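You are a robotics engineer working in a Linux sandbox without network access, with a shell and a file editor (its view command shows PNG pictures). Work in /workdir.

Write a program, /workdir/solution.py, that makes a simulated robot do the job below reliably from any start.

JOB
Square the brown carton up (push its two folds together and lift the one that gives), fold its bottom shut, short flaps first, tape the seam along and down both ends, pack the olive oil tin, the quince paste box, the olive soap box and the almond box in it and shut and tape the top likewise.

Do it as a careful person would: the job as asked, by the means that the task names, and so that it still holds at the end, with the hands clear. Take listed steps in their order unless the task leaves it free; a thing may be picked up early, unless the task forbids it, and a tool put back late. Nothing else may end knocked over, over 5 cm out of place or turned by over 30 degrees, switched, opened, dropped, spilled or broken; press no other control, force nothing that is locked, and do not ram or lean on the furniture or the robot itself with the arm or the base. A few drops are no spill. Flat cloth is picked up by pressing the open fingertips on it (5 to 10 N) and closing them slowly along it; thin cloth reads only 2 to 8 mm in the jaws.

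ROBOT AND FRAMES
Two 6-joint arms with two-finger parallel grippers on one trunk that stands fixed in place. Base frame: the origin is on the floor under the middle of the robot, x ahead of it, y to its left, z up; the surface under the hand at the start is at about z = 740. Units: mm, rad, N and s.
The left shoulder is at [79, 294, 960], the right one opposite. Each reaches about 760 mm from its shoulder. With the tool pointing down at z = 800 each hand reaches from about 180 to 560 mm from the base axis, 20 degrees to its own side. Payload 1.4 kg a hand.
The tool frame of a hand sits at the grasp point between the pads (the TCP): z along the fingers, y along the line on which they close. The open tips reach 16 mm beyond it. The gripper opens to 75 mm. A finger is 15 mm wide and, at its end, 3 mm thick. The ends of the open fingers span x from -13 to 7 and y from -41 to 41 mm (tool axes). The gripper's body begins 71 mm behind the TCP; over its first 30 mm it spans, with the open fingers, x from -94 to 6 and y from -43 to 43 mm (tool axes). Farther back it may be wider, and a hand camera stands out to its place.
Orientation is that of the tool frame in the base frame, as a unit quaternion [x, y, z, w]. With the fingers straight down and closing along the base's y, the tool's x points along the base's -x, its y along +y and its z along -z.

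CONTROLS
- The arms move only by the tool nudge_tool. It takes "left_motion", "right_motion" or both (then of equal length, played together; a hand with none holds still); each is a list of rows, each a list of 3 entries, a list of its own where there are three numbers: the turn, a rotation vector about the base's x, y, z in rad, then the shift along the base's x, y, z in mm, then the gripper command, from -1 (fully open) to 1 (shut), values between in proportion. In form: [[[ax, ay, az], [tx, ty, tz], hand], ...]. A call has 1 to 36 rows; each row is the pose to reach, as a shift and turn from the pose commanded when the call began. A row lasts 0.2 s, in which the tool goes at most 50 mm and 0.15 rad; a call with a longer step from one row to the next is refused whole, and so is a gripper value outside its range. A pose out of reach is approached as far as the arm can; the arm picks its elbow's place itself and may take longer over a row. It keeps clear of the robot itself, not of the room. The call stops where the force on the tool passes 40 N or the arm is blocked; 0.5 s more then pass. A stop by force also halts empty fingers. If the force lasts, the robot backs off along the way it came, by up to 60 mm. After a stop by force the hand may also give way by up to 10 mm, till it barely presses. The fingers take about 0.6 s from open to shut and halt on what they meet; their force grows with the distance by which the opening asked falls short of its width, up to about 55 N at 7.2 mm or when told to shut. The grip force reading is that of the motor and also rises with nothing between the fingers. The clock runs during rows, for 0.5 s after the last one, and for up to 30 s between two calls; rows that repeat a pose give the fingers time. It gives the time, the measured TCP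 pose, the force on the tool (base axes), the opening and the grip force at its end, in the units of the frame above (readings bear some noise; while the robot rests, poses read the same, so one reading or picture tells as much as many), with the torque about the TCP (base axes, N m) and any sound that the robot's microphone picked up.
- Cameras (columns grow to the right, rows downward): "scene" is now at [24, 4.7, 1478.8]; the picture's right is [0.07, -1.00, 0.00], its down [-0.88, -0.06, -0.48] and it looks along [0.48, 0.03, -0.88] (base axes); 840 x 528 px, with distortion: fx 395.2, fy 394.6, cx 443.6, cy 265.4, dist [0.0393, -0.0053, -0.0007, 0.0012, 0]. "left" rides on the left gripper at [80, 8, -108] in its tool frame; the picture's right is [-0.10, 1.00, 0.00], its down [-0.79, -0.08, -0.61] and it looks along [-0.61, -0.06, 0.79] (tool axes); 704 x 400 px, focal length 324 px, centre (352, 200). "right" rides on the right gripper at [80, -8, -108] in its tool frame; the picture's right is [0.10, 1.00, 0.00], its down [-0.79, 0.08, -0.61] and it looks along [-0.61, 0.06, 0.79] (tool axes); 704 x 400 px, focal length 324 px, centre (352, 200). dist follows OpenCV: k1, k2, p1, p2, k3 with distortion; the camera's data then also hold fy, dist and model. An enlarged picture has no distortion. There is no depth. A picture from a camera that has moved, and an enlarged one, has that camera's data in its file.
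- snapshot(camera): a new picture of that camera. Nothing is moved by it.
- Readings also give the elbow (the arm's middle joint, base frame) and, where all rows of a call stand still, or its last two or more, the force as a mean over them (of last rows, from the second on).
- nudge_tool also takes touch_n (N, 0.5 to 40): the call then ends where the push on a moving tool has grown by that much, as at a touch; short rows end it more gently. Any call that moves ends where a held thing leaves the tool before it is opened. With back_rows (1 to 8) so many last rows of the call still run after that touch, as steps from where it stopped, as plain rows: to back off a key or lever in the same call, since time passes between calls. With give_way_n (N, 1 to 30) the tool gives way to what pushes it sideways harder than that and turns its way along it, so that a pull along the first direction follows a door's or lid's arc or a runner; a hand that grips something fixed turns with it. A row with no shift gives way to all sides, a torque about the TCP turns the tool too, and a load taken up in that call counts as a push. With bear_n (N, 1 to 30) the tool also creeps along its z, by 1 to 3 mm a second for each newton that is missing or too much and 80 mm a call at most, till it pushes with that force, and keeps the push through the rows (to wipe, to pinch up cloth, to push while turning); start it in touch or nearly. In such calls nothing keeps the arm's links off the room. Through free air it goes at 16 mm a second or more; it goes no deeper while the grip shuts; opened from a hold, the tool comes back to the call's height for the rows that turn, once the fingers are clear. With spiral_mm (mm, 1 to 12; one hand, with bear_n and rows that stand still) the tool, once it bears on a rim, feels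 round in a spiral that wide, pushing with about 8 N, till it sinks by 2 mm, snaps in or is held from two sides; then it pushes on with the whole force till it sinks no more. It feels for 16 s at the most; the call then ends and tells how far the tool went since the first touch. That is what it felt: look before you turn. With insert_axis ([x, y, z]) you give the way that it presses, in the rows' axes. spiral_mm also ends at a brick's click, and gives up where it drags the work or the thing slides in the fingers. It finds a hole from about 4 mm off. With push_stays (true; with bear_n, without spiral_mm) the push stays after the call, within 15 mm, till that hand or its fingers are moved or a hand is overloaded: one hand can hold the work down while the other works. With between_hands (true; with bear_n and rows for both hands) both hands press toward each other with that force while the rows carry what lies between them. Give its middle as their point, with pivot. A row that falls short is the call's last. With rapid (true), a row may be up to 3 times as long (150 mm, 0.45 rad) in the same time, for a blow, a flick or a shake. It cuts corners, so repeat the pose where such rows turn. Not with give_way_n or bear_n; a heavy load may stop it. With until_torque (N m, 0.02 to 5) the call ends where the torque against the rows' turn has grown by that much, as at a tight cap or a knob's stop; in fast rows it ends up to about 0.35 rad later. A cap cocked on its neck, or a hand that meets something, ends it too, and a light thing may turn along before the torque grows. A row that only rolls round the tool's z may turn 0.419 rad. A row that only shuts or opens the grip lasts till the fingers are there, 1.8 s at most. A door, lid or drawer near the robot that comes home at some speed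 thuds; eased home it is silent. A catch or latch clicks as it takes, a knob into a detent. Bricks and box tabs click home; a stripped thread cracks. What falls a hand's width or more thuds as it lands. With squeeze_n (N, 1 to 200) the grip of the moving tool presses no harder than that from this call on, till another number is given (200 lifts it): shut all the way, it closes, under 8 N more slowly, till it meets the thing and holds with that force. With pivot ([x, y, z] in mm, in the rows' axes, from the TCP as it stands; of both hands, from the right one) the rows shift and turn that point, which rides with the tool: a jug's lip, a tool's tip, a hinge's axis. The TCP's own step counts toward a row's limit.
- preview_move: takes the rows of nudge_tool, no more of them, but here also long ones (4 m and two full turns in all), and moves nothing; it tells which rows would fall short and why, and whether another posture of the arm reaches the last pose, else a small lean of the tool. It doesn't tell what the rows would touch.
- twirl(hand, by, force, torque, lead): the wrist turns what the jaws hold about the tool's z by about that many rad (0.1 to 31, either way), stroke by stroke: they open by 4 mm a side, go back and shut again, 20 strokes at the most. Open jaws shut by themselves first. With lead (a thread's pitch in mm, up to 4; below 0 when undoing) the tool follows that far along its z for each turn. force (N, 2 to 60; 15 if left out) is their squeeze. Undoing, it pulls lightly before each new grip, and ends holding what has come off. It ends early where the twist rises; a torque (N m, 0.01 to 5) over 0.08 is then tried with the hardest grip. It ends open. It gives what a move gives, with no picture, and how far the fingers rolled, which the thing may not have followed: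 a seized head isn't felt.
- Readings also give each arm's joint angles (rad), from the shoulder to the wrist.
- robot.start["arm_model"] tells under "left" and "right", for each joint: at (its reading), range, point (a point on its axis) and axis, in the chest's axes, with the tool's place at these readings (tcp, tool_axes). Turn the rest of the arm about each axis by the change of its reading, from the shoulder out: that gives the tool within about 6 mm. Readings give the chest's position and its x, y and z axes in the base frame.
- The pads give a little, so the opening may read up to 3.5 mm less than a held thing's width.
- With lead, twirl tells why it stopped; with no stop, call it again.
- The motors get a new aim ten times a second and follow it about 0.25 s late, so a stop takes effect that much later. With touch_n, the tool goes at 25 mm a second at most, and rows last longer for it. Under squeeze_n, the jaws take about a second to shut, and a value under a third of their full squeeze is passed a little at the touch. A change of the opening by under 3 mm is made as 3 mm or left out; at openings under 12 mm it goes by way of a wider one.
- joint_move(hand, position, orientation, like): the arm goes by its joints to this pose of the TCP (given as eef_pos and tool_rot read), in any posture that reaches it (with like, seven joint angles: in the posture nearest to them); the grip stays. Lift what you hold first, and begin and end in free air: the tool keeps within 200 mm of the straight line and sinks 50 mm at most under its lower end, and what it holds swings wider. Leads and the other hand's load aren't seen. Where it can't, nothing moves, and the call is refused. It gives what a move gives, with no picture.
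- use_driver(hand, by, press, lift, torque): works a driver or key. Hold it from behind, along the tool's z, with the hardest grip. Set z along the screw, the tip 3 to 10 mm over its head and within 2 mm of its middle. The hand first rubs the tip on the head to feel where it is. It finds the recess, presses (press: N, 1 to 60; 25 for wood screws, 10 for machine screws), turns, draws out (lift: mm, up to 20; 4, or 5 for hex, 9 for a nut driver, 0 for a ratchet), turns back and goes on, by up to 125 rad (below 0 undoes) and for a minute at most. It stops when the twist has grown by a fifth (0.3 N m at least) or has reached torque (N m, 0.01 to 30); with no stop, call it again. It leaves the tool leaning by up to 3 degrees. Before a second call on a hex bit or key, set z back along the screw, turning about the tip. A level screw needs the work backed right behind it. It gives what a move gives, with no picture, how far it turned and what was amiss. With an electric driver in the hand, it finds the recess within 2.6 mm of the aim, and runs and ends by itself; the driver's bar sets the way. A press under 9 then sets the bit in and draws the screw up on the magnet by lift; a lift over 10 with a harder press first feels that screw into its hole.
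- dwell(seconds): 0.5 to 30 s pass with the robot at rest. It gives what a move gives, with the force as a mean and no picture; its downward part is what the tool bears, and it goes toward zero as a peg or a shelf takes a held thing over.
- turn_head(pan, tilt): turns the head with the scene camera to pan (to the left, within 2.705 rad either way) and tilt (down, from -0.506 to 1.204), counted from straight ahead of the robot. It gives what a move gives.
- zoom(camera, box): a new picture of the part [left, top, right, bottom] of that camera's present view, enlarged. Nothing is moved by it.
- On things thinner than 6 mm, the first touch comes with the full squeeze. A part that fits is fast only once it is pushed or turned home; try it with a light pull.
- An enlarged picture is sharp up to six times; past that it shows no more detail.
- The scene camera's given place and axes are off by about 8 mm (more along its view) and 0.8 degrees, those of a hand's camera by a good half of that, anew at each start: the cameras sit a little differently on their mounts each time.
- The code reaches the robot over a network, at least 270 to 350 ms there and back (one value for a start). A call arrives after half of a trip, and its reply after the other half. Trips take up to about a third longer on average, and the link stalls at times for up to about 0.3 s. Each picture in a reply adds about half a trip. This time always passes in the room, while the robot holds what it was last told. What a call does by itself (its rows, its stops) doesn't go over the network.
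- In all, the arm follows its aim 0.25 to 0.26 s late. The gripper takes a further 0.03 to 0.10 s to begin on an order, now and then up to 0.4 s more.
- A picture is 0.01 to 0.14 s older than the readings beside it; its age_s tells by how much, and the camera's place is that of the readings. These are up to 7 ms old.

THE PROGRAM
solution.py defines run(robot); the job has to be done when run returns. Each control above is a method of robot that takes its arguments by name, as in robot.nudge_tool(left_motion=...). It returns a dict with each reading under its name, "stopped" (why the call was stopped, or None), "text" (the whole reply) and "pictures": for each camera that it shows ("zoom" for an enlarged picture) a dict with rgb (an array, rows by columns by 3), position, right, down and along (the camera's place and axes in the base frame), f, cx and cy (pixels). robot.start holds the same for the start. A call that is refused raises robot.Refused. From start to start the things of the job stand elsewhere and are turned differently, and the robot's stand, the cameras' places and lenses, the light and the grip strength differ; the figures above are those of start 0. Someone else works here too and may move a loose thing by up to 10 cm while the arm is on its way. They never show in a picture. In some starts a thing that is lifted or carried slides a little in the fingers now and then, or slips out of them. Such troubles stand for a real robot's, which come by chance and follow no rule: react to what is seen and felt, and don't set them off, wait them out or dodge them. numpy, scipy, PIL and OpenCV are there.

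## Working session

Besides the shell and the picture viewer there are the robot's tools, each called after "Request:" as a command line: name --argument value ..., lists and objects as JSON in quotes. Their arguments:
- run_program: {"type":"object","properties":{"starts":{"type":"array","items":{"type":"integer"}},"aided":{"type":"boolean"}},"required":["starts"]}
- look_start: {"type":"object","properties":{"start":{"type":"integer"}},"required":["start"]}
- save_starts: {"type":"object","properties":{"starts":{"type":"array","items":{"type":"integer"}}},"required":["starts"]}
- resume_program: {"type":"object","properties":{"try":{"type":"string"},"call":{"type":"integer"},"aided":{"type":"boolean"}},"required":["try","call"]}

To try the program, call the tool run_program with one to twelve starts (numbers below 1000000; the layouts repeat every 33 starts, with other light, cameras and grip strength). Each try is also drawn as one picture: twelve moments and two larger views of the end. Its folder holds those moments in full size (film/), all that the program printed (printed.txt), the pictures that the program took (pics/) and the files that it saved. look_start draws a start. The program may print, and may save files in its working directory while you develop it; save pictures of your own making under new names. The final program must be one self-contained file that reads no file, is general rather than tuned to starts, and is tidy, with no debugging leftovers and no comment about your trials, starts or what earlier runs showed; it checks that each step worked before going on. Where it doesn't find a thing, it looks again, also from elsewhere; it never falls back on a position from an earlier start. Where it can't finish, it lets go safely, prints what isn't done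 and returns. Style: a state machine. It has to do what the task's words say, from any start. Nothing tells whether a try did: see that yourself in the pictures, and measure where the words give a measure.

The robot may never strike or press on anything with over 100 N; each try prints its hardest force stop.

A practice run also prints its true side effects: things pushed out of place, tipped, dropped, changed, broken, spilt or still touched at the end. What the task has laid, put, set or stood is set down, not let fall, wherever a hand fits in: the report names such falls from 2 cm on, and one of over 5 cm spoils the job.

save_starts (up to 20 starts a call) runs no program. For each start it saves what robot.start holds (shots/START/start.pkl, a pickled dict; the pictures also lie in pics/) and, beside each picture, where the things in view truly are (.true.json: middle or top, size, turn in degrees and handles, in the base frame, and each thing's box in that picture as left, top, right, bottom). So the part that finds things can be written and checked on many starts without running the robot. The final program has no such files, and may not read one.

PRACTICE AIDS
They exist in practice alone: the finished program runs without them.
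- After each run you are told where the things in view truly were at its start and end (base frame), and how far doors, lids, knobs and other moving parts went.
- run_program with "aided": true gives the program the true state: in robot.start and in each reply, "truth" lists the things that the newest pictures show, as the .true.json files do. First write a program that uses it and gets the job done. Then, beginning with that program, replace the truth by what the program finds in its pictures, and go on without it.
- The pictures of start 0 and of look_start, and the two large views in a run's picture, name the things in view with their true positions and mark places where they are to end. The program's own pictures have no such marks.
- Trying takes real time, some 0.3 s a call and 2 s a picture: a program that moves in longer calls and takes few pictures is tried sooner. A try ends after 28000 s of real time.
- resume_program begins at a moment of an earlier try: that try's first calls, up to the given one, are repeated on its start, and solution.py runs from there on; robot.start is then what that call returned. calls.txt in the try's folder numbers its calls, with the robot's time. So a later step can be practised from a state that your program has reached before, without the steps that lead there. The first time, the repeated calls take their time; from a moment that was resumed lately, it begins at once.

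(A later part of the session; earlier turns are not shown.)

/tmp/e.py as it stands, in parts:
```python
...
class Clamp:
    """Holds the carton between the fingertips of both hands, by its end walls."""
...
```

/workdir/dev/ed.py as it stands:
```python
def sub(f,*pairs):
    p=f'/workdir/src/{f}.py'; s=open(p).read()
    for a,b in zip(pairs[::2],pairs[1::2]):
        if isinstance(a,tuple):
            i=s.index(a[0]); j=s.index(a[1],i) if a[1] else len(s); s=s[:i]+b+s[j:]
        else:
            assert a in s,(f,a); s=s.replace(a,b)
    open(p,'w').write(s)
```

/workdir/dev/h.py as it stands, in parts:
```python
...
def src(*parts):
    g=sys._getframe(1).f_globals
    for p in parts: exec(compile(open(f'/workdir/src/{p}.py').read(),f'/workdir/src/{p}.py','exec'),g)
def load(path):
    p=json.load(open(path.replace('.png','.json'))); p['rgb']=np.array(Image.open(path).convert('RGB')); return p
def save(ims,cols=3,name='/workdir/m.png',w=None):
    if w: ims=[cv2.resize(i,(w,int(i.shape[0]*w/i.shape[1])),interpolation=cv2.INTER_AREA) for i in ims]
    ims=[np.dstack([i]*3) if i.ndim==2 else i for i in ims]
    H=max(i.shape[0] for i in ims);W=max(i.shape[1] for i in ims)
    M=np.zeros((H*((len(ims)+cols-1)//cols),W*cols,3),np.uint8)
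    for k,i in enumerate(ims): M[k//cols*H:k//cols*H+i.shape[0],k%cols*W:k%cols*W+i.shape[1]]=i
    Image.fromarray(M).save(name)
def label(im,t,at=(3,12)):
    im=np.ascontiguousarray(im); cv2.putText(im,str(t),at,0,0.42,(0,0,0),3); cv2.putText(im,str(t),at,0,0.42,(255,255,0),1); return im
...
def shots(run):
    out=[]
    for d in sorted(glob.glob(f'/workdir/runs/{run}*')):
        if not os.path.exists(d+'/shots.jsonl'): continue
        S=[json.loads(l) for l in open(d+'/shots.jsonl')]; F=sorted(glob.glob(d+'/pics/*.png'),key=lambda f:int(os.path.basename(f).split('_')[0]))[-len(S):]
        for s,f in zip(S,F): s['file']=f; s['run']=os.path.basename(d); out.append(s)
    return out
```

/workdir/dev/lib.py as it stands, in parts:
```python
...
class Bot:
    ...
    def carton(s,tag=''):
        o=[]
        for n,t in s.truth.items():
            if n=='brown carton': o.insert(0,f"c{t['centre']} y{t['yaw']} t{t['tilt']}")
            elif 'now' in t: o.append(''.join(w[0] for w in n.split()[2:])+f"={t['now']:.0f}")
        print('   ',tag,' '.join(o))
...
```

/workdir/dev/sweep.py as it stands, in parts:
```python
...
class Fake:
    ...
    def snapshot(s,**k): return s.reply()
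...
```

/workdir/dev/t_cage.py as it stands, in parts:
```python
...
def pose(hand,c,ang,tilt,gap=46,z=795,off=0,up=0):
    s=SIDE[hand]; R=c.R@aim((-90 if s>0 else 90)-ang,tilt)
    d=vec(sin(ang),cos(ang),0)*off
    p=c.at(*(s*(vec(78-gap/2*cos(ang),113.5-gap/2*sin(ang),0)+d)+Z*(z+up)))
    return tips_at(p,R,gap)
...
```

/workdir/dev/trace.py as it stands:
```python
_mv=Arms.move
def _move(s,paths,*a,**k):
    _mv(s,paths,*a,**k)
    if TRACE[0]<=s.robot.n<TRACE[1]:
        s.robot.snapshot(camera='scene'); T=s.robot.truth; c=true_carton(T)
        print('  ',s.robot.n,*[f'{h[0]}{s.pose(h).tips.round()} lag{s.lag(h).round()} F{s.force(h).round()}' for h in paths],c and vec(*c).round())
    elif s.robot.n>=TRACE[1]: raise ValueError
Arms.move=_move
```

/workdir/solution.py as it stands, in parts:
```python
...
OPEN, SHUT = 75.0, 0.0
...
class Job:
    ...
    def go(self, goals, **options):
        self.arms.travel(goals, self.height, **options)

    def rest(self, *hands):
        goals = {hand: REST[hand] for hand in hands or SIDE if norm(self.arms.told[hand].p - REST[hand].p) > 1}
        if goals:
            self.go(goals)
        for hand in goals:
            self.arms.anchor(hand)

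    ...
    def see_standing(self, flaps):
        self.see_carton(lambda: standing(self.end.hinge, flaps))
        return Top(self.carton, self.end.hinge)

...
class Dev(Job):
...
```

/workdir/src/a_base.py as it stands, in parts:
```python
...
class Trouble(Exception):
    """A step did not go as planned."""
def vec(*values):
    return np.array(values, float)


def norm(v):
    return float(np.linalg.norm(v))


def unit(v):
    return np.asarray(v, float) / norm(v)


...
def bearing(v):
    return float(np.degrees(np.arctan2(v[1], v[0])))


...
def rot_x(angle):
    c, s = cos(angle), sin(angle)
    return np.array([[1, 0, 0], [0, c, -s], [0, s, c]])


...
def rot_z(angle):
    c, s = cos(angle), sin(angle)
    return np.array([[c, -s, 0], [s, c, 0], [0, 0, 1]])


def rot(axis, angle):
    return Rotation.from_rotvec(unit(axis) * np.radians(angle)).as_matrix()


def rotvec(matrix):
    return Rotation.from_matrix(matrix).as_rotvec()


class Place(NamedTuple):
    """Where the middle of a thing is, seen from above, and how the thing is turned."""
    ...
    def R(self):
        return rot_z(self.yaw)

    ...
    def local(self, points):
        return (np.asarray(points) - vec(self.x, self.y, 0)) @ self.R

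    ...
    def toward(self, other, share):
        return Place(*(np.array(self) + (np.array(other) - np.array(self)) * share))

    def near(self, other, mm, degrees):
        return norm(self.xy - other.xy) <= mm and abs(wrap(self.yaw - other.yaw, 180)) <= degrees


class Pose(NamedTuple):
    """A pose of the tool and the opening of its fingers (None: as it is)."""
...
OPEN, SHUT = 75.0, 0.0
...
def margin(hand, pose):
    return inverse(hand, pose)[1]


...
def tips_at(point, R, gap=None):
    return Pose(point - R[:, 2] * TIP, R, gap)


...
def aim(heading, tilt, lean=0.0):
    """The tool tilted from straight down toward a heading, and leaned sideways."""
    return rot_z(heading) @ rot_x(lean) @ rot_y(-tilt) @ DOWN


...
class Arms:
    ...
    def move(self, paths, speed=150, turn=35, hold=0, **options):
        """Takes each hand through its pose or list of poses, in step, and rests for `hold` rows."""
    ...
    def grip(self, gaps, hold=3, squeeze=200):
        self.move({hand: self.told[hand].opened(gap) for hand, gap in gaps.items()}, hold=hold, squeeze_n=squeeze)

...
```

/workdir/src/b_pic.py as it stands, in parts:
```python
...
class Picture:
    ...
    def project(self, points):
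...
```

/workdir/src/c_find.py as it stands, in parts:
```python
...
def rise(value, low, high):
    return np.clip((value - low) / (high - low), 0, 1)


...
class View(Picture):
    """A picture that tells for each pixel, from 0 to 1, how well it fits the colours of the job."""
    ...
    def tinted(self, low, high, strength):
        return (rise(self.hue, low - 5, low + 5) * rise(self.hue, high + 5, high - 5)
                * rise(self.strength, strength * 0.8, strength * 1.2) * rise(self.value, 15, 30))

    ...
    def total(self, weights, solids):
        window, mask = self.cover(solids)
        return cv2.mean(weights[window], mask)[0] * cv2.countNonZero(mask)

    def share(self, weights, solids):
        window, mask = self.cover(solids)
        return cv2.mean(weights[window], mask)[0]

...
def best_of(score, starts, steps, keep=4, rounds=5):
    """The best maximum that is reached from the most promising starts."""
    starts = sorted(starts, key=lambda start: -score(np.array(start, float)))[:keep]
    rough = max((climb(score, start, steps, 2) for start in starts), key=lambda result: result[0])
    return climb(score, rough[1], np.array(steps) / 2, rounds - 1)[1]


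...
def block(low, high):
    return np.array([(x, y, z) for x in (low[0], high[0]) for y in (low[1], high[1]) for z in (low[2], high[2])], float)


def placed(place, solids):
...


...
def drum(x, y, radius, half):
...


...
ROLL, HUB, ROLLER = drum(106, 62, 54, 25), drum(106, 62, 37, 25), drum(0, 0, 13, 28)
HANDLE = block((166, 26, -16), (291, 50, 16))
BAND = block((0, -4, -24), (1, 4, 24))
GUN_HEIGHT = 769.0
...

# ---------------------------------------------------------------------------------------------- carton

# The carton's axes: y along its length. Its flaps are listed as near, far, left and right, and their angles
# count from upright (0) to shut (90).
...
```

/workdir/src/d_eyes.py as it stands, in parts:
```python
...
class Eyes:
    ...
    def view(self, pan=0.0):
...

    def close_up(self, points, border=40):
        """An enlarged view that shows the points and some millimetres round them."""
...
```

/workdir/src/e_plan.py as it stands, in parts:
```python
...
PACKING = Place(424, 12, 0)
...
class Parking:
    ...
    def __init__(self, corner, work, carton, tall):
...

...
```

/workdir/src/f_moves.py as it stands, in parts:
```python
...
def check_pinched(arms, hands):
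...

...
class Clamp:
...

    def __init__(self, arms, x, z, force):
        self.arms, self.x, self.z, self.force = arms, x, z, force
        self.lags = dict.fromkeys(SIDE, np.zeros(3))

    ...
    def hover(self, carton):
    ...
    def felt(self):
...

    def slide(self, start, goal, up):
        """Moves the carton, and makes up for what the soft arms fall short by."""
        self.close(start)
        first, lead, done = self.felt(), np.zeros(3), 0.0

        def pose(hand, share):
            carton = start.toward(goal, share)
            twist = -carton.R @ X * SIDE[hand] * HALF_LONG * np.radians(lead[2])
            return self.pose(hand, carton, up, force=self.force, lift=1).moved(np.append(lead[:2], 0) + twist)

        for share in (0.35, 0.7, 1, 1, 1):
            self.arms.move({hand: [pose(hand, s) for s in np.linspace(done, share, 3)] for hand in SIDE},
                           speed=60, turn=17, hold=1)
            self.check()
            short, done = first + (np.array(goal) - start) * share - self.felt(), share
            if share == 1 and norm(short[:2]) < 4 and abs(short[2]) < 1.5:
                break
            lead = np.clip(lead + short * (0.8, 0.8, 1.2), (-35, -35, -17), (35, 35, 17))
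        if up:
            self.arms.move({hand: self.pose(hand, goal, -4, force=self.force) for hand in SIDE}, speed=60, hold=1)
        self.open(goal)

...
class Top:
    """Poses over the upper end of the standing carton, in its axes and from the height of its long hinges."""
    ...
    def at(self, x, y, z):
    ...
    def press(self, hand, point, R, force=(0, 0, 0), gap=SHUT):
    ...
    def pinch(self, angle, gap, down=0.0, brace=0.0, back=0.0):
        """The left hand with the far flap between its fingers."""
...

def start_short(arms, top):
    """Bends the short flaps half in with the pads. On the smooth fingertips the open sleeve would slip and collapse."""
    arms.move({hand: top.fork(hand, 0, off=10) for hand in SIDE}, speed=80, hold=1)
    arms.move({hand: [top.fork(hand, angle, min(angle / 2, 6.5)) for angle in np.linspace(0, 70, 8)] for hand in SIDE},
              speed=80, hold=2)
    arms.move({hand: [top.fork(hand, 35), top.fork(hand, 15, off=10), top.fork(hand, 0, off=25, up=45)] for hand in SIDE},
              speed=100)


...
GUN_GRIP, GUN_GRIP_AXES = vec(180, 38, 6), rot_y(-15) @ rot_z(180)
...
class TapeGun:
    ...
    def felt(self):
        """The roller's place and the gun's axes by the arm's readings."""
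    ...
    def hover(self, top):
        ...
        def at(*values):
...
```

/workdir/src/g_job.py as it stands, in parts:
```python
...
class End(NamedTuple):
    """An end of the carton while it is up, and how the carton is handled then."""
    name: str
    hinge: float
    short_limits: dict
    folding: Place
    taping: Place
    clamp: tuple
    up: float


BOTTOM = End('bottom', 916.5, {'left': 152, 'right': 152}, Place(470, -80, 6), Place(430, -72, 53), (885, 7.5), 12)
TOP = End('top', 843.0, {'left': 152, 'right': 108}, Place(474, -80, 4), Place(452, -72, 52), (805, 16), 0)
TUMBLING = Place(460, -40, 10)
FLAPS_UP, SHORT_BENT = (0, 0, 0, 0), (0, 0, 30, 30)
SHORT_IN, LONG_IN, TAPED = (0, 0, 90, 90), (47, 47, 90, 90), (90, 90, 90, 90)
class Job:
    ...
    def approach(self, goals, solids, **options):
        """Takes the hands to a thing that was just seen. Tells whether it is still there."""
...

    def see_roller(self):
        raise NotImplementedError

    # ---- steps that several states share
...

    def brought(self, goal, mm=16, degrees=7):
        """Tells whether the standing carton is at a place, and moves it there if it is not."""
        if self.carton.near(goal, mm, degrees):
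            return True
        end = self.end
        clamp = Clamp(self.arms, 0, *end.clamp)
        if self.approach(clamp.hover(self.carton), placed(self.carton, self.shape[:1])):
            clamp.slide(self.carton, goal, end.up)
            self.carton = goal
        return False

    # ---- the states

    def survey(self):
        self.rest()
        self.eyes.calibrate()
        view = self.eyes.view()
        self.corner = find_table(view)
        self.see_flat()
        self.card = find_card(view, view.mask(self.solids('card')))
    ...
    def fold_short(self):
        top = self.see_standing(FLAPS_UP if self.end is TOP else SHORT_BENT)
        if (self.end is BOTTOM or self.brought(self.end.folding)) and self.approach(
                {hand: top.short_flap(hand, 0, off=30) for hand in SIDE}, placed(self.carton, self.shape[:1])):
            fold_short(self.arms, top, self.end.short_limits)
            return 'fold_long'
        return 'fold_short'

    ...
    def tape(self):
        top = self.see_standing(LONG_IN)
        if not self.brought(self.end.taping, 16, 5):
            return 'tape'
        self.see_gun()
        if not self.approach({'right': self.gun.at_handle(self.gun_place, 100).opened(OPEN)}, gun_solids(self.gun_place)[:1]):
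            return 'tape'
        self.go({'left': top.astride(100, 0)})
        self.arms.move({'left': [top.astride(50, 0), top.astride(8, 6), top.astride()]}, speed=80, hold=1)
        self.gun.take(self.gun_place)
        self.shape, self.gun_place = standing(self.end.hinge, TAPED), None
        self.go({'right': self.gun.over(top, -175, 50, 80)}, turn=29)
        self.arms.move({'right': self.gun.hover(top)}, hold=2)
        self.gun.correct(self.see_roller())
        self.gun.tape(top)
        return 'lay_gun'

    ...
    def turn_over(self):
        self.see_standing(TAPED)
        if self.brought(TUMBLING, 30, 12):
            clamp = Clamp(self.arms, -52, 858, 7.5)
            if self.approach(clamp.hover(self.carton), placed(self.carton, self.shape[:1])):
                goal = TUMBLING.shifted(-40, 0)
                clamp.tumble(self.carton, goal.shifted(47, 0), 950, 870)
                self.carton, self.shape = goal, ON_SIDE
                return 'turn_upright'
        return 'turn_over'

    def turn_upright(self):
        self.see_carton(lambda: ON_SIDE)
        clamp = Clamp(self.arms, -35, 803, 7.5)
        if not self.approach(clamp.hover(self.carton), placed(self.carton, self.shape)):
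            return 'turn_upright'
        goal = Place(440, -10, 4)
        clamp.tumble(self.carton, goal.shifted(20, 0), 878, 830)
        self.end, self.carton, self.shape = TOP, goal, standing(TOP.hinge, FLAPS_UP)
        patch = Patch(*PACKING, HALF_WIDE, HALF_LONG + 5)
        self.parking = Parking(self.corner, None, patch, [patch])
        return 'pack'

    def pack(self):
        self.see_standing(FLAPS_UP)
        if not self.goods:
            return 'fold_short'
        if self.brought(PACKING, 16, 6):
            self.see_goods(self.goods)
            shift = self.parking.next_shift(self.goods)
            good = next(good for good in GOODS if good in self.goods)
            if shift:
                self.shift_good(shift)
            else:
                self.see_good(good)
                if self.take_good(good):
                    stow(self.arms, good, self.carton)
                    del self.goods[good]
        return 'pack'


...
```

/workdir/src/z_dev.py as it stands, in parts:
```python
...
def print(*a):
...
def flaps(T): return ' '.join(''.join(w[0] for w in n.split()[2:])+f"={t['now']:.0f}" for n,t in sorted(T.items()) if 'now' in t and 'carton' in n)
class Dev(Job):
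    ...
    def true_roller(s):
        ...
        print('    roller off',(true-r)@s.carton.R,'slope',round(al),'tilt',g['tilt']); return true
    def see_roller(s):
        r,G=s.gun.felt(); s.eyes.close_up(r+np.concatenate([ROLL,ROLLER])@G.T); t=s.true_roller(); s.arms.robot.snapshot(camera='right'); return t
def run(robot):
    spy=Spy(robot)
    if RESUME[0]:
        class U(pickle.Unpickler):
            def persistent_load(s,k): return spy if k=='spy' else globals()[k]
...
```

```bash
cd /workdir/dev; cat > e1.py <<'E'
from ed import sub
sub('f_moves','''def start_short(arms, top):''','''def tow(arms, top, angle, goal):
    """Draws the upright carton to a place by its far flap, and makes up for what the soft arm falls short by."""
    start = top.carton
    arms.move({'left': top.pinch(angle, 36)}, speed=80, hold=1)
    arms.grip({'left': SHUT}, hold=4)
    check_pinched(arms, ['left'])
    first = arms.pose('left')
    last = Pose(goal.at(*start.local(first.p)), goal.R @ start.R.T @ first.R)
    arms.move({'left': [Top(start.toward(goal, share), top.z).pinch(angle, SHUT) for share in np.linspace(0.2, 1, 5)]},
              speed=70, turn=20, hold=1)
    for _ in range(2):
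        now, told = arms.pose('left'), arms.told['left']
        short, turn = (last.p - now.p) * (1, 1, 0), np.degrees(rotvec(last.R @ now.R.T)[2])
        if norm(short) > 4 or abs(turn) > 1.5:
            arms.move({'left': Pose(told.p + np.clip(short, -25, 25), rot_z(np.clip(turn, -8, 8)) @ told.R)},
                      speed=50, turn=15, hold=1)
    there = Top(goal, top.z)
    arms.move({'left': there.pinch(angle, 36)}, hold=3)
    arms.move({'left': there.pinch(angle, 36, back=65)}, speed=100)


def start_short(arms, top):''')
sub('g_job',("    def brought(self","    # ---- the states"),'''    def brought(self, goal, flaps, mm=16, degrees=7):
        """Tells whether the standing carton is at a place, and moves it there if it is not."""
        if self.carton.near(goal, mm, degrees):
            return True
        body, top, clamp = placed(self.carton, self.shape[:1]), Top(self.carton, self.end.hinge), Clamp(self.arms, 0, 885)
        if self.end is TOP and self.approach({'left': top.pinch(flaps[1], 36, back=65)}, body):
            tow(self.arms, top, flaps[1], goal)
            self.carton = goal
        if self.end is BOTTOM and self.approach(clamp.hover(self.carton), body):
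            clamp.slide(self.carton, goal)
            self.carton = goal
        return False

''',
"    clamp: tuple\n    up: float\n","",", (885, 7.5), 12)",")",", (805, 16), 0)",")",
"self.brought(self.end.folding)","self.brought(self.end.folding, FLAPS_UP)",
"self.brought(self.end.taping, 16, 5)","self.brought(self.end.taping, LONG_IN, 16, 5)",
"self.brought(TUMBLING, 30, 12)","self.brought(TUMBLING, TAPED, 30, 12)",
"self.brought(PACKING, 16, 6)","self.brought(PACKING, FLAPS_UP, 14, 6)",
"-52, 858, 7.5)","-52, 858)","-35, 803, 7.5)","-35, 803)")
sub('f_moves',"def __init__(self, arms, x, z, force):\n        self.arms, self.x, self.z, self.force = arms, x, z, force","force = 7.5\n\n    def __init__(self, arms, x, z):\n        self.arms, self.x, self.z = arms, x, z",
"def slide(self, start, goal, up):","def slide(self, start, goal):","self.pose(hand, carton, up, force=self.force, lift=1)","self.pose(hand, carton, 12, force=self.force, lift=1)",
"        if up:\n            self.arms.move({hand: self.pose(hand, goal, -4","        self.arms.move({hand: self.pose(hand, goal, -4")
E
python3 e1.py; cd ..; ./dv "" 105 295
```

```text
(no output)
```

Request:
resume_program --try "runs/105_start24" --call 295 --aided true

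```text
start 24: the program ran to its end; ended at 778 s after 9 calls; force stops 0; side effects: none; picture: runs/107_start24/film.png
truly, at the start (base frame, mm): brown carton middle [476.0, -173.0, 742.0], turned -91.0 degrees; olive oil tin middle [433.0, 90.0, 759.0], turned -55.0 degrees; brown carton inside top [431.0, -172.0, 818.0], turned -91.0 degrees; quince paste box middle [453.0, 250.0, 756.0], turned -12.0 degrees; olive soap box middle [578.0, 66.0, 755.0], turned 79.0 degrees; almond box middle [581.0, 227.0, 759.0], turned -165.0 degrees; brown carton left bottom flap middle [391.0, -136.0, 748.0], turned to 0.0 degrees (shut 90.0, open 0.0); brown carton front bottom flap middle [387.0, -171.0, 742.0], turned to 0.0 degrees (shut 90.0, open 0.0); brown carton left wall middle [476.0, -137.0, 748.0], turned to 2.0 degrees (shut 90.0, open 0.0); brown carton back bottom flap middle [385.0, -321.0, 751.0], turned to 0.0 degrees (shut 90.0, open 0.0); brown carton back wall middle [474.0, -322.0, 751.0], turned to 178.0 degrees (shut 90.0, open 0.0); brown carton left top flap middle [561.0, -138.0, 748.0], turned to 0.0 degrees (shut 90.0, open 0.0); brown carton front top flap middle [565.0, -174.0, 742.0], turned to 0.0 degrees (shut 90.0, open 0.0); brown carton back top flap middle [563.0, -323.0, 751.0], turned to 0.0 degrees (shut 90.0, open 0.0); green tape gun middle [520.0, -512.0, 769.0], turned 15.0 degrees
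truly, at the end (base frame, mm): brown carton middle [494.0, -5.0, 792.0], turned -95.0 degrees; olive oil tin middle [368.0, -24.0, 766.0], turned -95.0 degrees; brown carton inside top [418.0, 2.0, 748.0], turned -95.0 degrees; quince paste box middle [454.0, -25.0, 762.0], turned -95.0 degrees; olive soap box middle [407.0, -20.0, 795.0], turned 85.0 degrees; almond box middle [463.0, -30.0, 798.0], turned 85.0 degrees; green tape gun middle [514.0, -504.0, 769.0], turned 26.0 degrees; brown carton left top flap middle [428.0, 110.0, 877.0], turned to 1.2 degrees (shut 90.0, open 0.0); spindle block middle [450.0, 838.0, 755.0], turned -90.0 degrees
truly, parts that move: brown carton left bottom flap turns from 90 (shut) to 0 (open) degrees: 0 at the start, 0 to 90.9 on the way, 90.8 at the end; brown carton front bottom flap turns from 90 (shut) to 0 (open) degrees: 0 at the start, 0 to 90.3 on the way, 90.2 at the end; brown carton left wall turns from 90 (shut) to 0 (open) degrees: 2 at the start, 2 to 87.4 on the way, 87.4 at the end; brown carton back bottom flap turns from 90 (shut) to 0 (open) degrees: 0 at the start, 0 to 90.2 on the way, 90.2 at the end; brown carton back wall turns from 90 (shut) to 0 (open) degrees: 178 at the start, 92.6 to 178 on the way, 92.6 at the end; brown carton left top flap turns from 90 (shut) to 0 (open) degrees: 0 at the start, 0 to 5.1 on the way, 1.2 at the end; brown carton front top flap turns from 90 (shut) to 0 (open) degrees: 0 at the start, -6.1 to 1.5 on the way, 1.5 at the end; brown carton back top flap turns from 90 (shut) to 0 (open) degrees: 0 at the start, 0 to 0.9 on the way, 0.9 at the end
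```

```bash
cd /workdir; ./lg 107
```

```text
== 107_start24
[295 t0] survey
[295 t0] fold_short
    carton [429.  16.  -6.] err [ 3.3 -6.3  1.3] g0.79  t90 ltf=0 
fold_short: the fingers missed a flap
          ^^^^^^^^^^^^^^^^^^^^^^^^^^^^
ValueError: troubles
```

```bash
cd /workdir; ./dv "" 105 295; cat dev/trace.py | sed "s/for h in paths\]/for h in paths],s.gap('left')/" >> solution.py; echo "TRACE=(296,310)" >> solution.py
```

```text
(no output)
```

Request:
resume_program --try "runs/105_start24" --call 295 --aided true

```text
start 24: the program ran to its end; ended at 780 s after 15 calls; force stops 0; side effects: none; picture: runs/108_start24/film.png
truly, at the start (base frame, mm): brown carton middle [476.0, -173.0, 742.0], turned -91.0 degrees; olive oil tin middle [433.0, 90.0, 759.0], turned -55.0 degrees; brown carton inside top [431.0, -172.0, 818.0], turned -91.0 degrees; quince paste box middle [453.0, 250.0, 756.0], turned -12.0 degrees; olive soap box middle [578.0, 66.0, 755.0], turned 79.0 degrees; almond box middle [581.0, 227.0, 759.0], turned -165.0 degrees; brown carton left bottom flap middle [391.0, -136.0, 748.0], turned to 0.0 degrees (shut 90.0, open 0.0); brown carton front bottom flap middle [387.0, -171.0, 742.0], turned to 0.0 degrees (shut 90.0, open 0.0); brown carton left wall middle [476.0, -137.0, 748.0], turned to 2.0 degrees (shut 90.0, open 0.0); brown carton back bottom flap middle [385.0, -321.0, 751.0], turned to 0.0 degrees (shut 90.0, open 0.0); brown carton back wall middle [474.0, -322.0, 751.0], turned to 178.0 degrees (shut 90.0, open 0.0); brown carton left top flap middle [561.0, -138.0, 748.0], turned to 0.0 degrees (shut 90.0, open 0.0); brown carton front top flap middle [565.0, -174.0, 742.0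], turned to 0.0 degrees (shut 90.0, open 0.0); brown carton back top flap middle [563.0, -323.0, 751.0], turned to 0.0 degrees (shut 90.0, open 0.0); green tape gun middle [520.0, -512.0, 769.0], turned 15.0 degrees
truly, at the end (base frame, mm): brown carton middle [497.0, -9.0, 792.0], turned -96.0 degrees; quince paste box middle [457.0, -28.0, 762.0], turned -96.0 degrees; olive soap box middle [409.0, -23.0, 795.0], turned 84.0 degrees; almond box middle [465.0, -33.0, 798.0], turned 83.0 degrees; green tape gun middle [514.0, -504.0, 769.0], turned 26.0 degrees; brown carton left top flap middle [433.0, 107.0, 877.0], turned to 1.4 degrees (shut 90.0, open 0.0); spindle block middle [450.0, 838.0, 755.0], turned -90.0 degrees
truly, parts that move: brown carton left bottom flap turns from 90 (shut) to 0 (open) degrees: 0 at the start, 0 to 90.8 on the way, 90.8 at the end; brown carton front bottom flap turns from 90 (shut) to 0 (open) degrees: 0 at the start, 0 to 90.2 on the way, 90.2 at the end; brown carton left wall turns from 90 (shut) to 0 (open) degrees: 2 at the start, 2 to 87.4 on the way, 87.4 at the end; brown carton back bottom flap turns from 90 (shut) to 0 (open) degrees: 0 at the start, 0 to 0 on the way, 0 at the end; brown carton back wall turns from 90 (shut) to 0 (open) degrees: 178 at the start, 92.6 to 178 on the way, 92.6 at the end; brown carton left top flap turns from 90 (shut) to 0 (open) degrees: 0 at the start, 0 to 4.9 on the way, 1.4 at the end; brown carton front top flap turns from 90 (shut) to 0 (open) degrees: 0 at the start, -1.2 to 0 on the way, -1.2 at the end; brown carton back top flap turns from 90 (shut) to 0 (open) degrees: 0 at the start, 0 to 0.9 on the way, 0.9 at the end
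```

```bash
cd /workdir; ./lg 108; ./zs 108 3 1.6 250 140 550 360 297-305
```

```text
== 108_start24
[295 t0] survey
[295 t0] fold_short
    carton [429.  16.  -6.] err [ 2.9 -5.9  1.5] g0.79  t90 ltf=0 
   298 l[537. 156. 876.] lag[-2. -2. -3.] F[-4. -3.  0.] 36.0 [429.  16.  -6.]
   301 l[522.  97. 870.] lag[-7. -8.  7.] F[ 5.  3. -1.] 36.0 [424.   1.  -7.]
   303 l[516.  91. 871.] lag[-1. -2.  6.] F[ 4.  1. -0.] 0.0 [426.   1.  -9.]
fold_short: the fingers missed a flap
   305 l[518.  92. 871.] lag[-2. -1. -1.] F[-1. -0. -0.] r[ 277. -558.  995.] lag[ 0. -0.  0.] F[-0.  2. -0.] 25.1 [422.  -1.  -7.]
   307 l[517. 118. 927.] lag[ 1.  2. -4.] F[-4. -2. -0.] r[ 270. -547. 1066.] lag[-0. -1.  1.] F[-1.  3. -3.] 25.1 [421.  -1.  -6.]
   309 l[319. 516. 994.] lag[-1.  1.  2.] F[2. 1. 1.] r[ 277. -558.  994.] lag[-1.  0.  1.] F[ 2. -2.  1.] 0.0 [421.  -1.  -6.]
          ^^^^^^^^^^^^^^^^^^^^^^^^^^^^
ValueError: troubles
```

View /workdir/m.png

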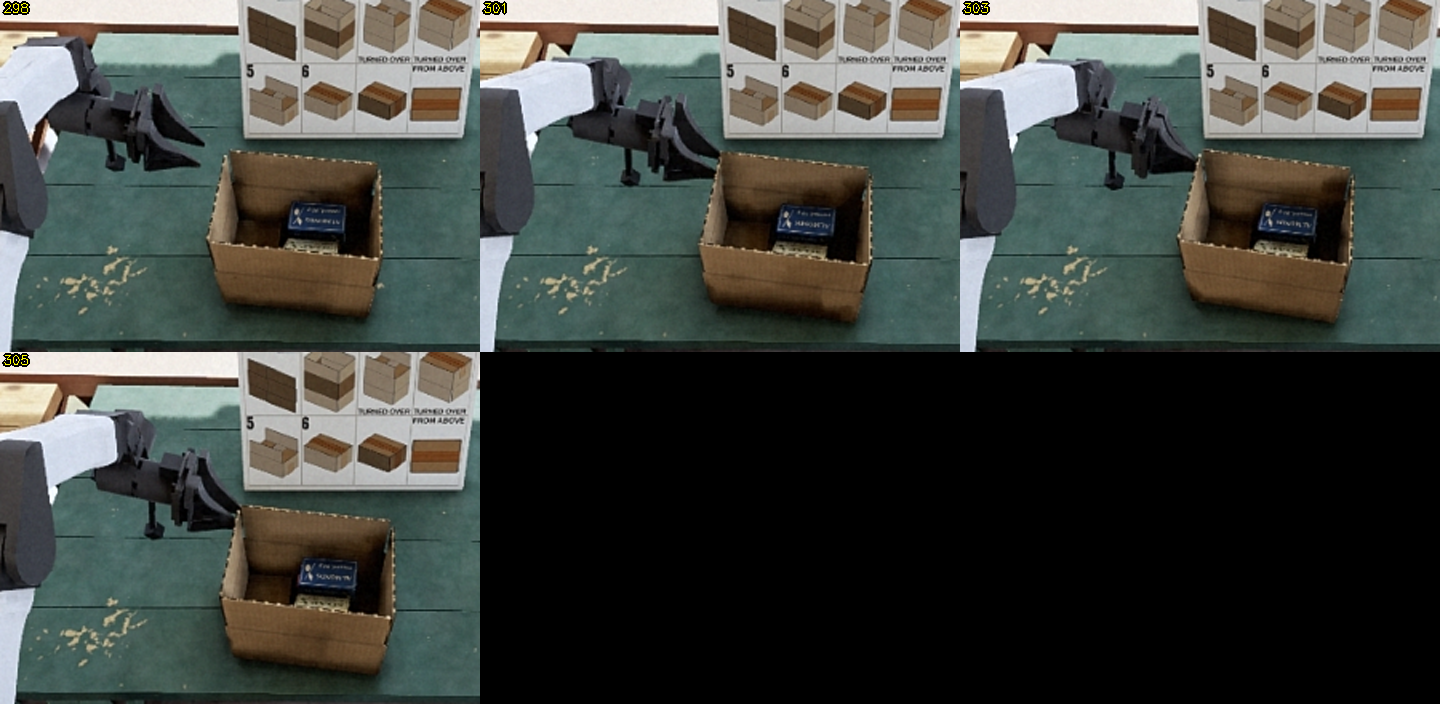

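```bash
cd /workdir/dev; cat > e1.py <<'E'
from ed import sub
sub('f_moves','''    def prod(self''','''    def towing(self, angle, gap, back=0.0):
        """The left hand at a long flap: over the near one while it is upright, else at the far one's end."""
        if angle:
            return self.pinch(angle, gap, back=back)
        return self.press('left', (-77, 0.3 * back, 45 + back), aim(-90, 25), gap=gap)

    def prod(self''',
"by its far flap, and","by a flap, and","top.pinch(angle, 36)","top.towing(angle, 36)","top.z).pinch(angle, SHUT)","top.z).towing(angle, SHUT)","there.pinch(","there.towing(")
sub('g_job',"top.pinch(flaps[1], 36, back=65)","top.towing(flaps[1], 36, back=65)")
E
python3 e1.py; cat > t.py <<'E'
from h import *
src('a_base','b_pic','c_find','d_eyes','e_plan','f_moves')
for c in [Place(424,12,0),Place(440,-10,-8),Place(474,-80,4),Place(484,-90,-4),Place(380,-80,10),Place(540,-80,10),Place(420,100,10)]:
    print(vec(*c),[round(margin('left',tips_at(c.at(-77,0.3*b,888+b),c.R@aim(-90,25)))) for b in (0,65)])
E
python3 t.py; cd ..; ./dv "" 105 295
```

```text
[424.  12.   0.] [43, 29]
[440. -10.  -8.] [38, 23]
[474. -80.   4.] [33, 20]
[484. -90.  -4.] [27, 11]
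[380. -80.  10.] [46, 34]
[540. -80.  10.] [-6, -19]
[420. 100.  10.] [47, 32]
```

Request:
resume_program --try "runs/105_start24" --call 295 --aided true

```text
start 24: the program ran to its end; ended at 990 s after 84 calls; force stops 0; side effects: none; picture: runs/109_start24/film.png
truly, at the start (base frame, mm): brown carton middle [476.0, -173.0, 742.0], turned -91.0 degrees; olive oil tin middle [433.0, 90.0, 759.0], turned -55.0 degrees; brown carton inside top [431.0, -172.0, 818.0], turned -91.0 degrees; quince paste box middle [453.0, 250.0, 756.0], turned -12.0 degrees; olive soap box middle [578.0, 66.0, 755.0], turned 79.0 degrees; almond box middle [581.0, 227.0, 759.0], turned -165.0 degrees; brown carton left bottom flap middle [391.0, -136.0, 748.0], turned to 0.0 degrees (shut 90.0, open 0.0); brown carton front bottom flap middle [387.0, -171.0, 742.0], turned to 0.0 degrees (shut 90.0, open 0.0); brown carton left wall middle [476.0, -137.0, 748.0], turned to 2.0 degrees (shut 90.0, open 0.0); brown carton back bottom flap middle [385.0, -321.0, 751.0], turned to 0.0 degrees (shut 90.0, open 0.0); brown carton back wall middle [474.0, -322.0, 751.0], turned to 178.0 degrees (shut 90.0, open 0.0); brown carton left top flap middle [561.0, -138.0, 748.0], turned to 0.0 degrees (shut 90.0, open 0.0); brown carton front top flap middle [565.0, -174.0, 742.0], turned to 0.0 degrees (shut 90.0, open 0.0); brown carton back top flap middle [563.0, -323.0, 751.0], turned to 0.0 degrees (shut 90.0, open 0.0); green tape gun middle [520.0, -512.0, 769.0], turned 15.0 degrees
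truly, at the end (base frame, mm): green tape gun middle [530.0, -507.0, 769.0], turned 31.0 degrees; spindle block middle [450.0, 838.0, 755.0], turned -90.0 degrees
truly, parts that move: brown carton left bottom flap turns from 90 (shut) to 0 (open) degrees: 0 at the start, 0 to 90.8 on the way, 90.7 at the end; brown carton front bottom flap turns from 90 (shut) to 0 (open) degrees: 0 at the start, 0 to 90.2 on the way, 90 at the end; brown carton left wall turns from 90 (shut) to 0 (open) degrees: 2 at the start, 2 to 87.5 on the way, 87.5 at the end; brown carton back bottom flap turns from 90 (shut) to 0 (open) degrees: 0 at the start, 0 to 90 on the way, 90 at the end; brown carton back wall turns from 90 (shut) to 0 (open) degrees: 178 at the start, 92.5 to 178 on the way, 92.5 at the end; brown carton left top flap turns from 90 (shut) to 0 (open) degrees: 0 at the start, 0 to 161.1 on the way, 94 at the end; brown carton front top flap turns from 90 (shut) to 0 (open) degrees: 0 at the start, -1.2 to 89.7 on the way, 89.7 at the end; brown carton back top flap turns from 90 (shut) to 0 (open) degrees: 0 at the start, 0 to 90.3 on the way, 90.3 at the end
```

```bash
cd /workdir; ./lg 109
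```

```text
== 109_start24
[295 t0] survey
[295 t0] fold_short
    carton [429.  16.  -6.] err [ 2.9 -5.9  1.5] g0.79  t90 ltf=0 
[305 t776] fold_short
    carton [467. -74.   3.] err [-1.8 -2.6  1.9] g0.80  t90 rtf=0 
[311 t800] fold_long
    carton [467. -74.   3.] err [-0.7 -2.6  1.2] g0.87  t90  
[325 t845] tape
    carton [469. -75.   2.] err [-0.1 -3.4  0.5] g0.89  t90  
[336 t872] tape
    carton [452. -82.  49.] err [ 0.7 -2.1 -0.4] g0.92  t90  
    gun [ 514. -504.   26.] err [ 1.7 -1.7  1. ] g0.76 tilt0 
    roller off [3.2 4.3 0.3] slope 87 tilt 92
   >> 355 heard: rip
   >> 356 heard: rip, snap, rip
   >> 357 heard: rip
   >> 358 heard: rip
   >> 359 heard: rip
   >> 361 heard: rip, rip, rip, rip
   >> 363 heard: rip
   >> 364 heard: rip
   >> 365 heard: rip, snap, rip
   >> 366 heard: snap
[369 t964] lay_gun
   >> 373 right hand out of reach, approached as far as the arm can: row 1 (row 1: the arm can't take that pose from this posture; short by 0.0 mm and 0.07 rad)
[375 t982] check_tape
    carton [452. -82.  49.] err [ 1.4 -1.7 -0.4] g0.97  t90  
    gun [ 530. -507.   31.] err [ 1.2 -1.4  0.5] g0.76 tilt0 
Done.
```

View /workdir/runs/109_start24/film.png

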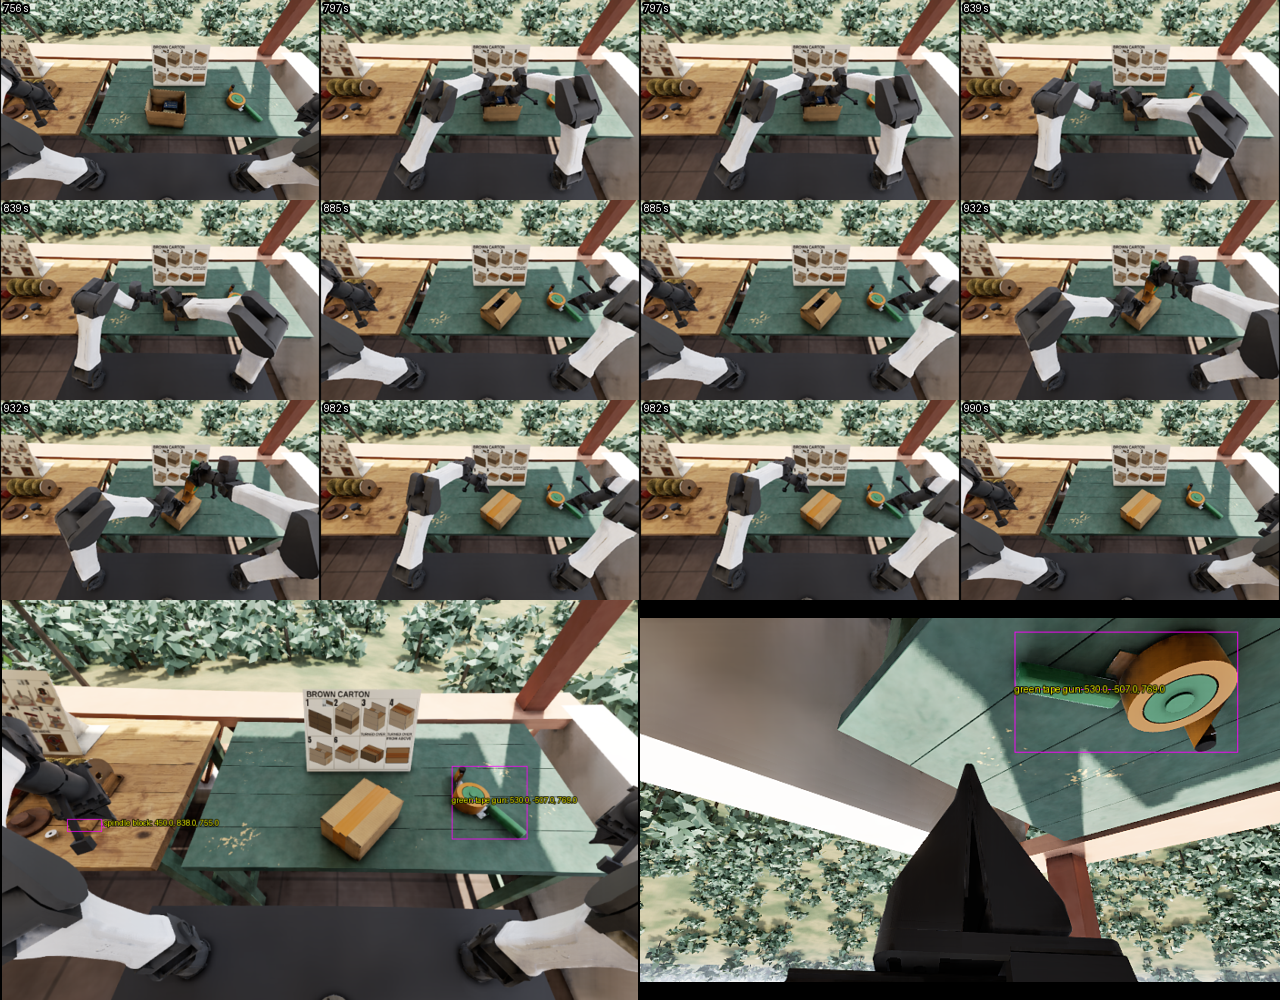

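```bash
cd /workdir; ./sh 109 2 700 345-380
```

```text
(no output)
```

View /workdir/m.png

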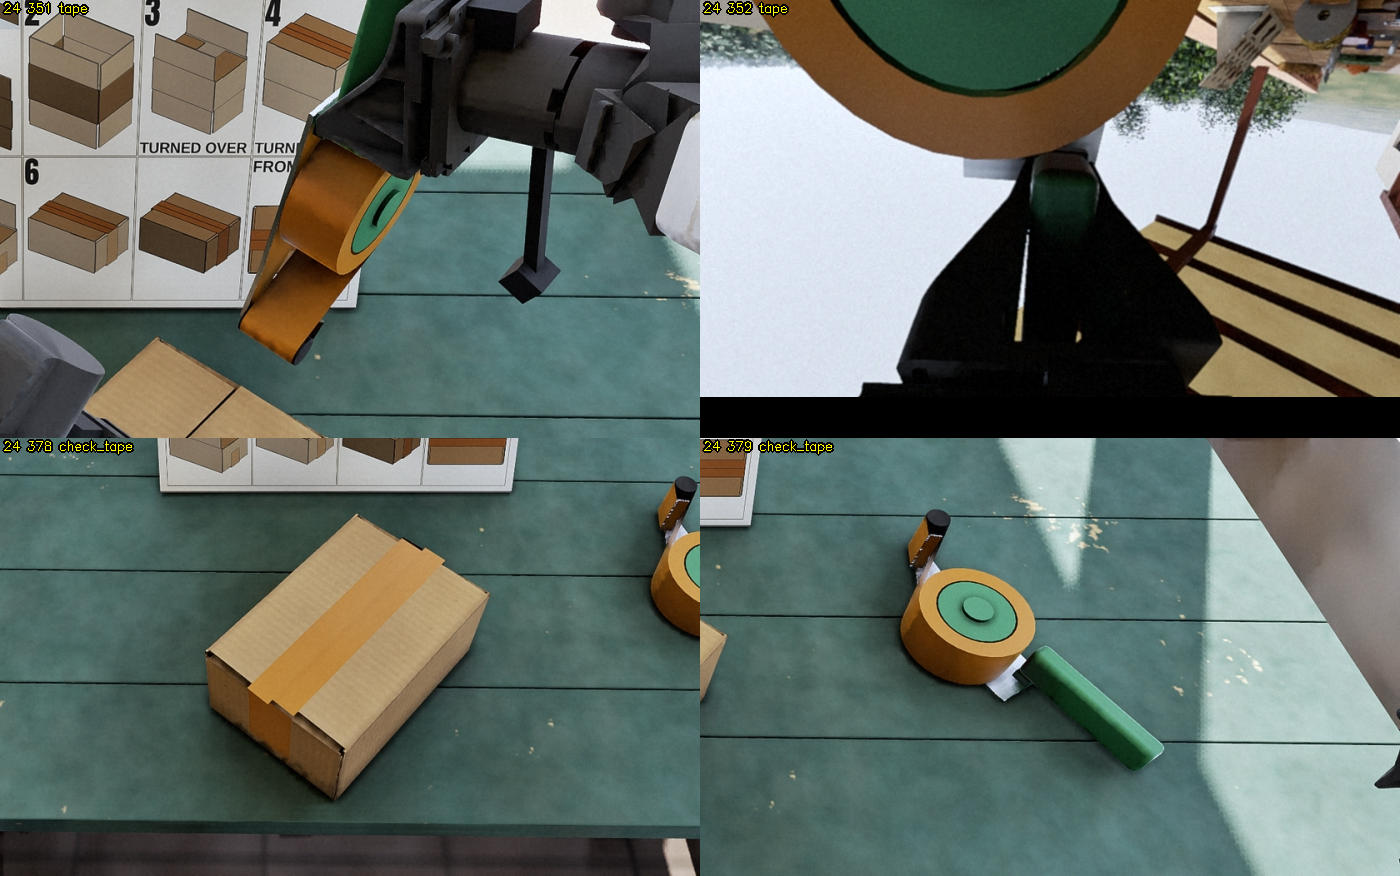

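```bash
cd /workdir; cat > dev/lookend.py <<'E'
def _ct(s):
    top=s.see_standing(TAPED)
    s.go({'right':top.press('right',(-40,-230,10),aim(50,15),gap=OPEN)})
    s.arms.robot.snapshot(camera='right')
    s.go({'right':top.press('right',(-60,-200,-20),aim(40,25),gap=OPEN)})
    s.arms.robot.snapshot(camera='right')
    s.rest()
Dev.check_tape=_ct
E
./dv "" 109 375; cat dev/lookend.py >> solution.py; grep -h "heard" runs/099*/log.txt runs/100*/log.txt runs/098*/log.txt | tr -d '\n'
```

```text
   >> 154 heard: rip   >> 155 heard: rip   >> 156 heard: rip   >> 157 heard: rip   >> 159 heard: rip, rip, rip, rip   >> 161 heard: rip   >> 162 heard: rip   >> 163 heard: rip   >> 164 heard: snap
```

Request:
resume_program --try "runs/109_start24" --call 375 --aided true

```text
start 24: the program ran to its end; ended at 1005 s after 8 calls; force stops 0; side effects: none; picture: runs/110_start24/film.png
truly, at the start (base frame, mm): brown carton middle [476.0, -173.0, 742.0], turned -91.0 degrees; olive oil tin middle [433.0, 90.0, 759.0], turned -55.0 degrees; brown carton inside top [431.0, -172.0, 818.0], turned -91.0 degrees; quince paste box middle [453.0, 250.0, 756.0], turned -12.0 degrees; olive soap box middle [578.0, 66.0, 755.0], turned 79.0 degrees; almond box middle [581.0, 227.0, 759.0], turned -165.0 degrees; brown carton left bottom flap middle [391.0, -136.0, 748.0], turned to 0.0 degrees (shut 90.0, open 0.0); brown carton front bottom flap middle [387.0, -171.0, 742.0], turned to 0.0 degrees (shut 90.0, open 0.0); brown carton left wall middle [476.0, -137.0, 748.0], turned to 2.0 degrees (shut 90.0, open 0.0); brown carton back bottom flap middle [385.0, -321.0, 751.0], turned to 0.0 degrees (shut 90.0, open 0.0); brown carton back wall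 middle [474.0, -322.0, 751.0], turned to 178.0 degrees (shut 90.0, open 0.0); brown carton left top flap middle [561.0, -138.0, 748.0], turned to 0.0 degrees (shut 90.0, open 0.0); brown carton front top flap middle [565.0, -174.0, 742.0], turned to 0.0 degrees (shut 90.0, open 0.0); brown carton back top flap middle [563.0, -323.0, 751.0], turned to 0.0 degrees (shut 90.0, open 0.0); green tape gun middle [520.0, -512.0, 769.0], turned 15.0 degrees
truly, at the end (base frame, mm): brown carton middle [502.0, -24.0, 792.0], turned -41.0 degrees; green tape gun middle [516.0, -503.0, 769.0], turned 28.0 degrees; spindle block middle [450.0, 838.0, 755.0], turned -90.0 degrees
truly, parts that move: brown carton left bottom flap turns from 90 (shut) to 0 (open) degrees: 0 at the start, 0 to 90.8 on the way, 90.7 at the end; brown carton front bottom flap turns from 90 (shut) to 0 (open) degrees: 0 at the start, 0 to 90.2 on the way, 90 at the end; brown carton left wall turns from 90 (shut) to 0 (open) degrees: 2 at the start, 2 to 87.5 on the way, 87.5 at the end; brown carton back bottom flap turns from 90 (shut) to 0 (open) degrees: 0 at the start, 0 to 90 on the way, 90 at the end; brown carton back wall turns from 90 (shut) to 0 (open) degrees: 178 at the start, 92.5 to 178 on the way, 92.5 at the end; brown carton left top flap turns from 90 (shut) to 0 (open) degrees: 0 at the start, 0 to 161.1 on the way, 94 at the end; brown carton front top flap turns from 90 (shut) to 0 (open) degrees: 0 at the start, -1.2 to 90.3 on the way, 90.3 at the end; brown carton back top flap turns from 90 (shut) to 0 (open) degrees: 0 at the start, 0 to 90.3 on the way, 90.3 at the end
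```

```bash
cd /workdir; ./lg 110; ./sh 110 2 700 379-390
```

```text
== 110_start24
[375 t0] survey
[375 t0] check_tape
    carton [452. -82.  49.] err [ 1.4 -1.7 -0.4] g0.97  t90  
Done.
```

View /workdir/m.png

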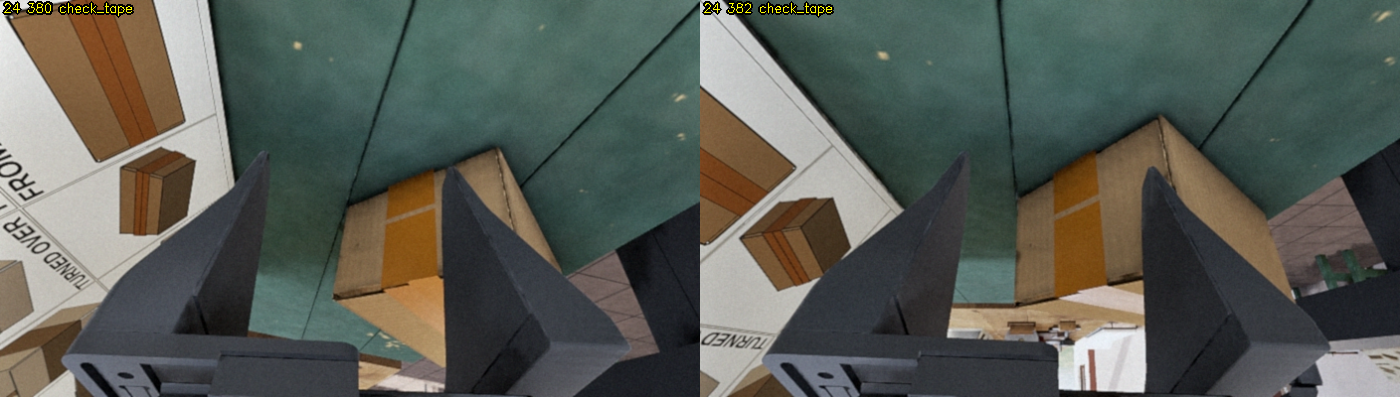

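```bash
cd /workdir/dev; cat > e1.py <<'E'
from ed import sub
sub('c_find',"BAND = block((0, -4, -24), (1, 4, 24))","BAND = np.concatenate([drum(0, 0, 13, 24), drum(100, 12, 1, 24)])",
'''

# ---------------------------------------------------------------------------------------------- carton''','''

def find_roller(view, roller, G):
    """Where the roller of the held gun is, beginning from where it should be. The depth is taken as given."""
    orange = view.tinted(275, 355, 0.45)
    weights = orange - (1 - orange) * rise(view.value, 45, 70) - 0.2
    ray = unit(roller - view.eye)
    across = unit(np.cross(ray, Z))

    def origin(values):
        return roller + across * values[0] + np.cross(ray, across) * values[1]

    def solids(values):
        return [origin(values) + points @ (rot(ray, values[2]) @ G).T for points in (ROLL, BAND)]

    starts = [(x, y, 0) for x in range(-40, 41, 10) for y in range(-40, 41, 10)]
    values = best_of(lambda v: view.total(weights, solids(v)[:1]) + 2 * view.total(weights, solids(v)[1:]), starts, (5, 5, 3))
    return view.share(orange, solids(values)[1:]), origin(values)


# ---------------------------------------------------------------------------------------------- carton''')
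sub('g_job',"        raise NotImplementedError\n","""        roller, G = self.gun.felt()
        grade, place = find_roller(self.eyes.close_up(roller + np.concatenate([ROLL, ROLLER]) @ G.T, 50), roller, G)
        if grade < 0.6:
            raise Trouble('the tape gun does not sit right in the fingers')
        return place
""")
sub('z_dev',("    def see_roller","def run"),"""    def see_roller(s):
        r=super().see_roller(); t=s.true_roller()
        if t is not None:
            e=r-t; ray=unit(t-s.eyes.last.eye); print('    roller err',e@s.carton.R,'across',(e-ray*(e@ray))@s.carton.R)
        return r
""")
E
python3 e1.py; cat > t_roller.py <<'E'
from h import *
src('a_base','b_pic','c_find','d_eyes','e_plan','f_moves')
ims=[]
for r in sys.argv[1:]:
  for s in shots(r):
    p,R=map(np.array,s['poses']['right']); G=R@GUN_GRIP_AXES.T; roller=p-G@GUN_GRIP
    if s['tag']!='tape' or 'zoom' not in s['file'] or G[2,0]<0.9: continue
    v=View(load(s['file']),np.array(s['mount']),np.array(s['white'])); g,est=find_roller(v,roller,G)
    t=s['truth'].get('green tape gun'); im=v.rgb.copy(); e=''
    if t:
        psi=bearing(G[:,2])+90; u=rot_z(psi)@X; d=vec(*t['handles'][0])-t['centre']; al=bearing((d@u,d[2]))+8.7
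        G2=rot(u,90-t['tilt'])@rot_z(psi-90)@rot_x(al)@np.roll(np.eye(3),1,0); true=vec(*t['centre'])-G2@vec(137,55,0)
        C=rot_z(s['carton'][2]); ray=unit(true-v.eye); e=est-true; e=f'felt{(roller-true)@C} est{e@C} across{(e-ray*(e@ray))@C}'
        for P in (ROLL,BAND): cv2.polylines(im,[cv2.convexHull(v.project(true+P@G2.T).astype(np.int32))],True,(0,0,255),1)
    for P in (BAND,): cv2.polylines(im,[cv2.convexHull(v.project(est+P@G.T).astype(np.int32))],True,(255,0,0),1)
    print(s['run'],s['n'],round(g,2),e); c=v.project(roller+G@vec(60,30,0)).astype(int); sl=np.s_[max(0,c[1]-170):c[1]+170,max(0,c[0]-170):c[0]+170]
    ims.append(label(im[sl],s['run'])); 
    if len(sys.argv)<4: ims.append((v.strength[sl]*255).clip(0,255).astype(np.uint8))
save(ims,4)
E
python3 t_roller.py 099 109
```

```text
099_start24 149 0.94 felt[-7.2 -2.8  4.1] est[-5.7  0.9  1.2] across[-4.8 -1.1 -0.9]
109_start24 351 0.95 felt[-3.2 -4.3 -0.3] est[-2.9 -1.9 -2.2] across[-3.4 -0.7 -0.7]
```

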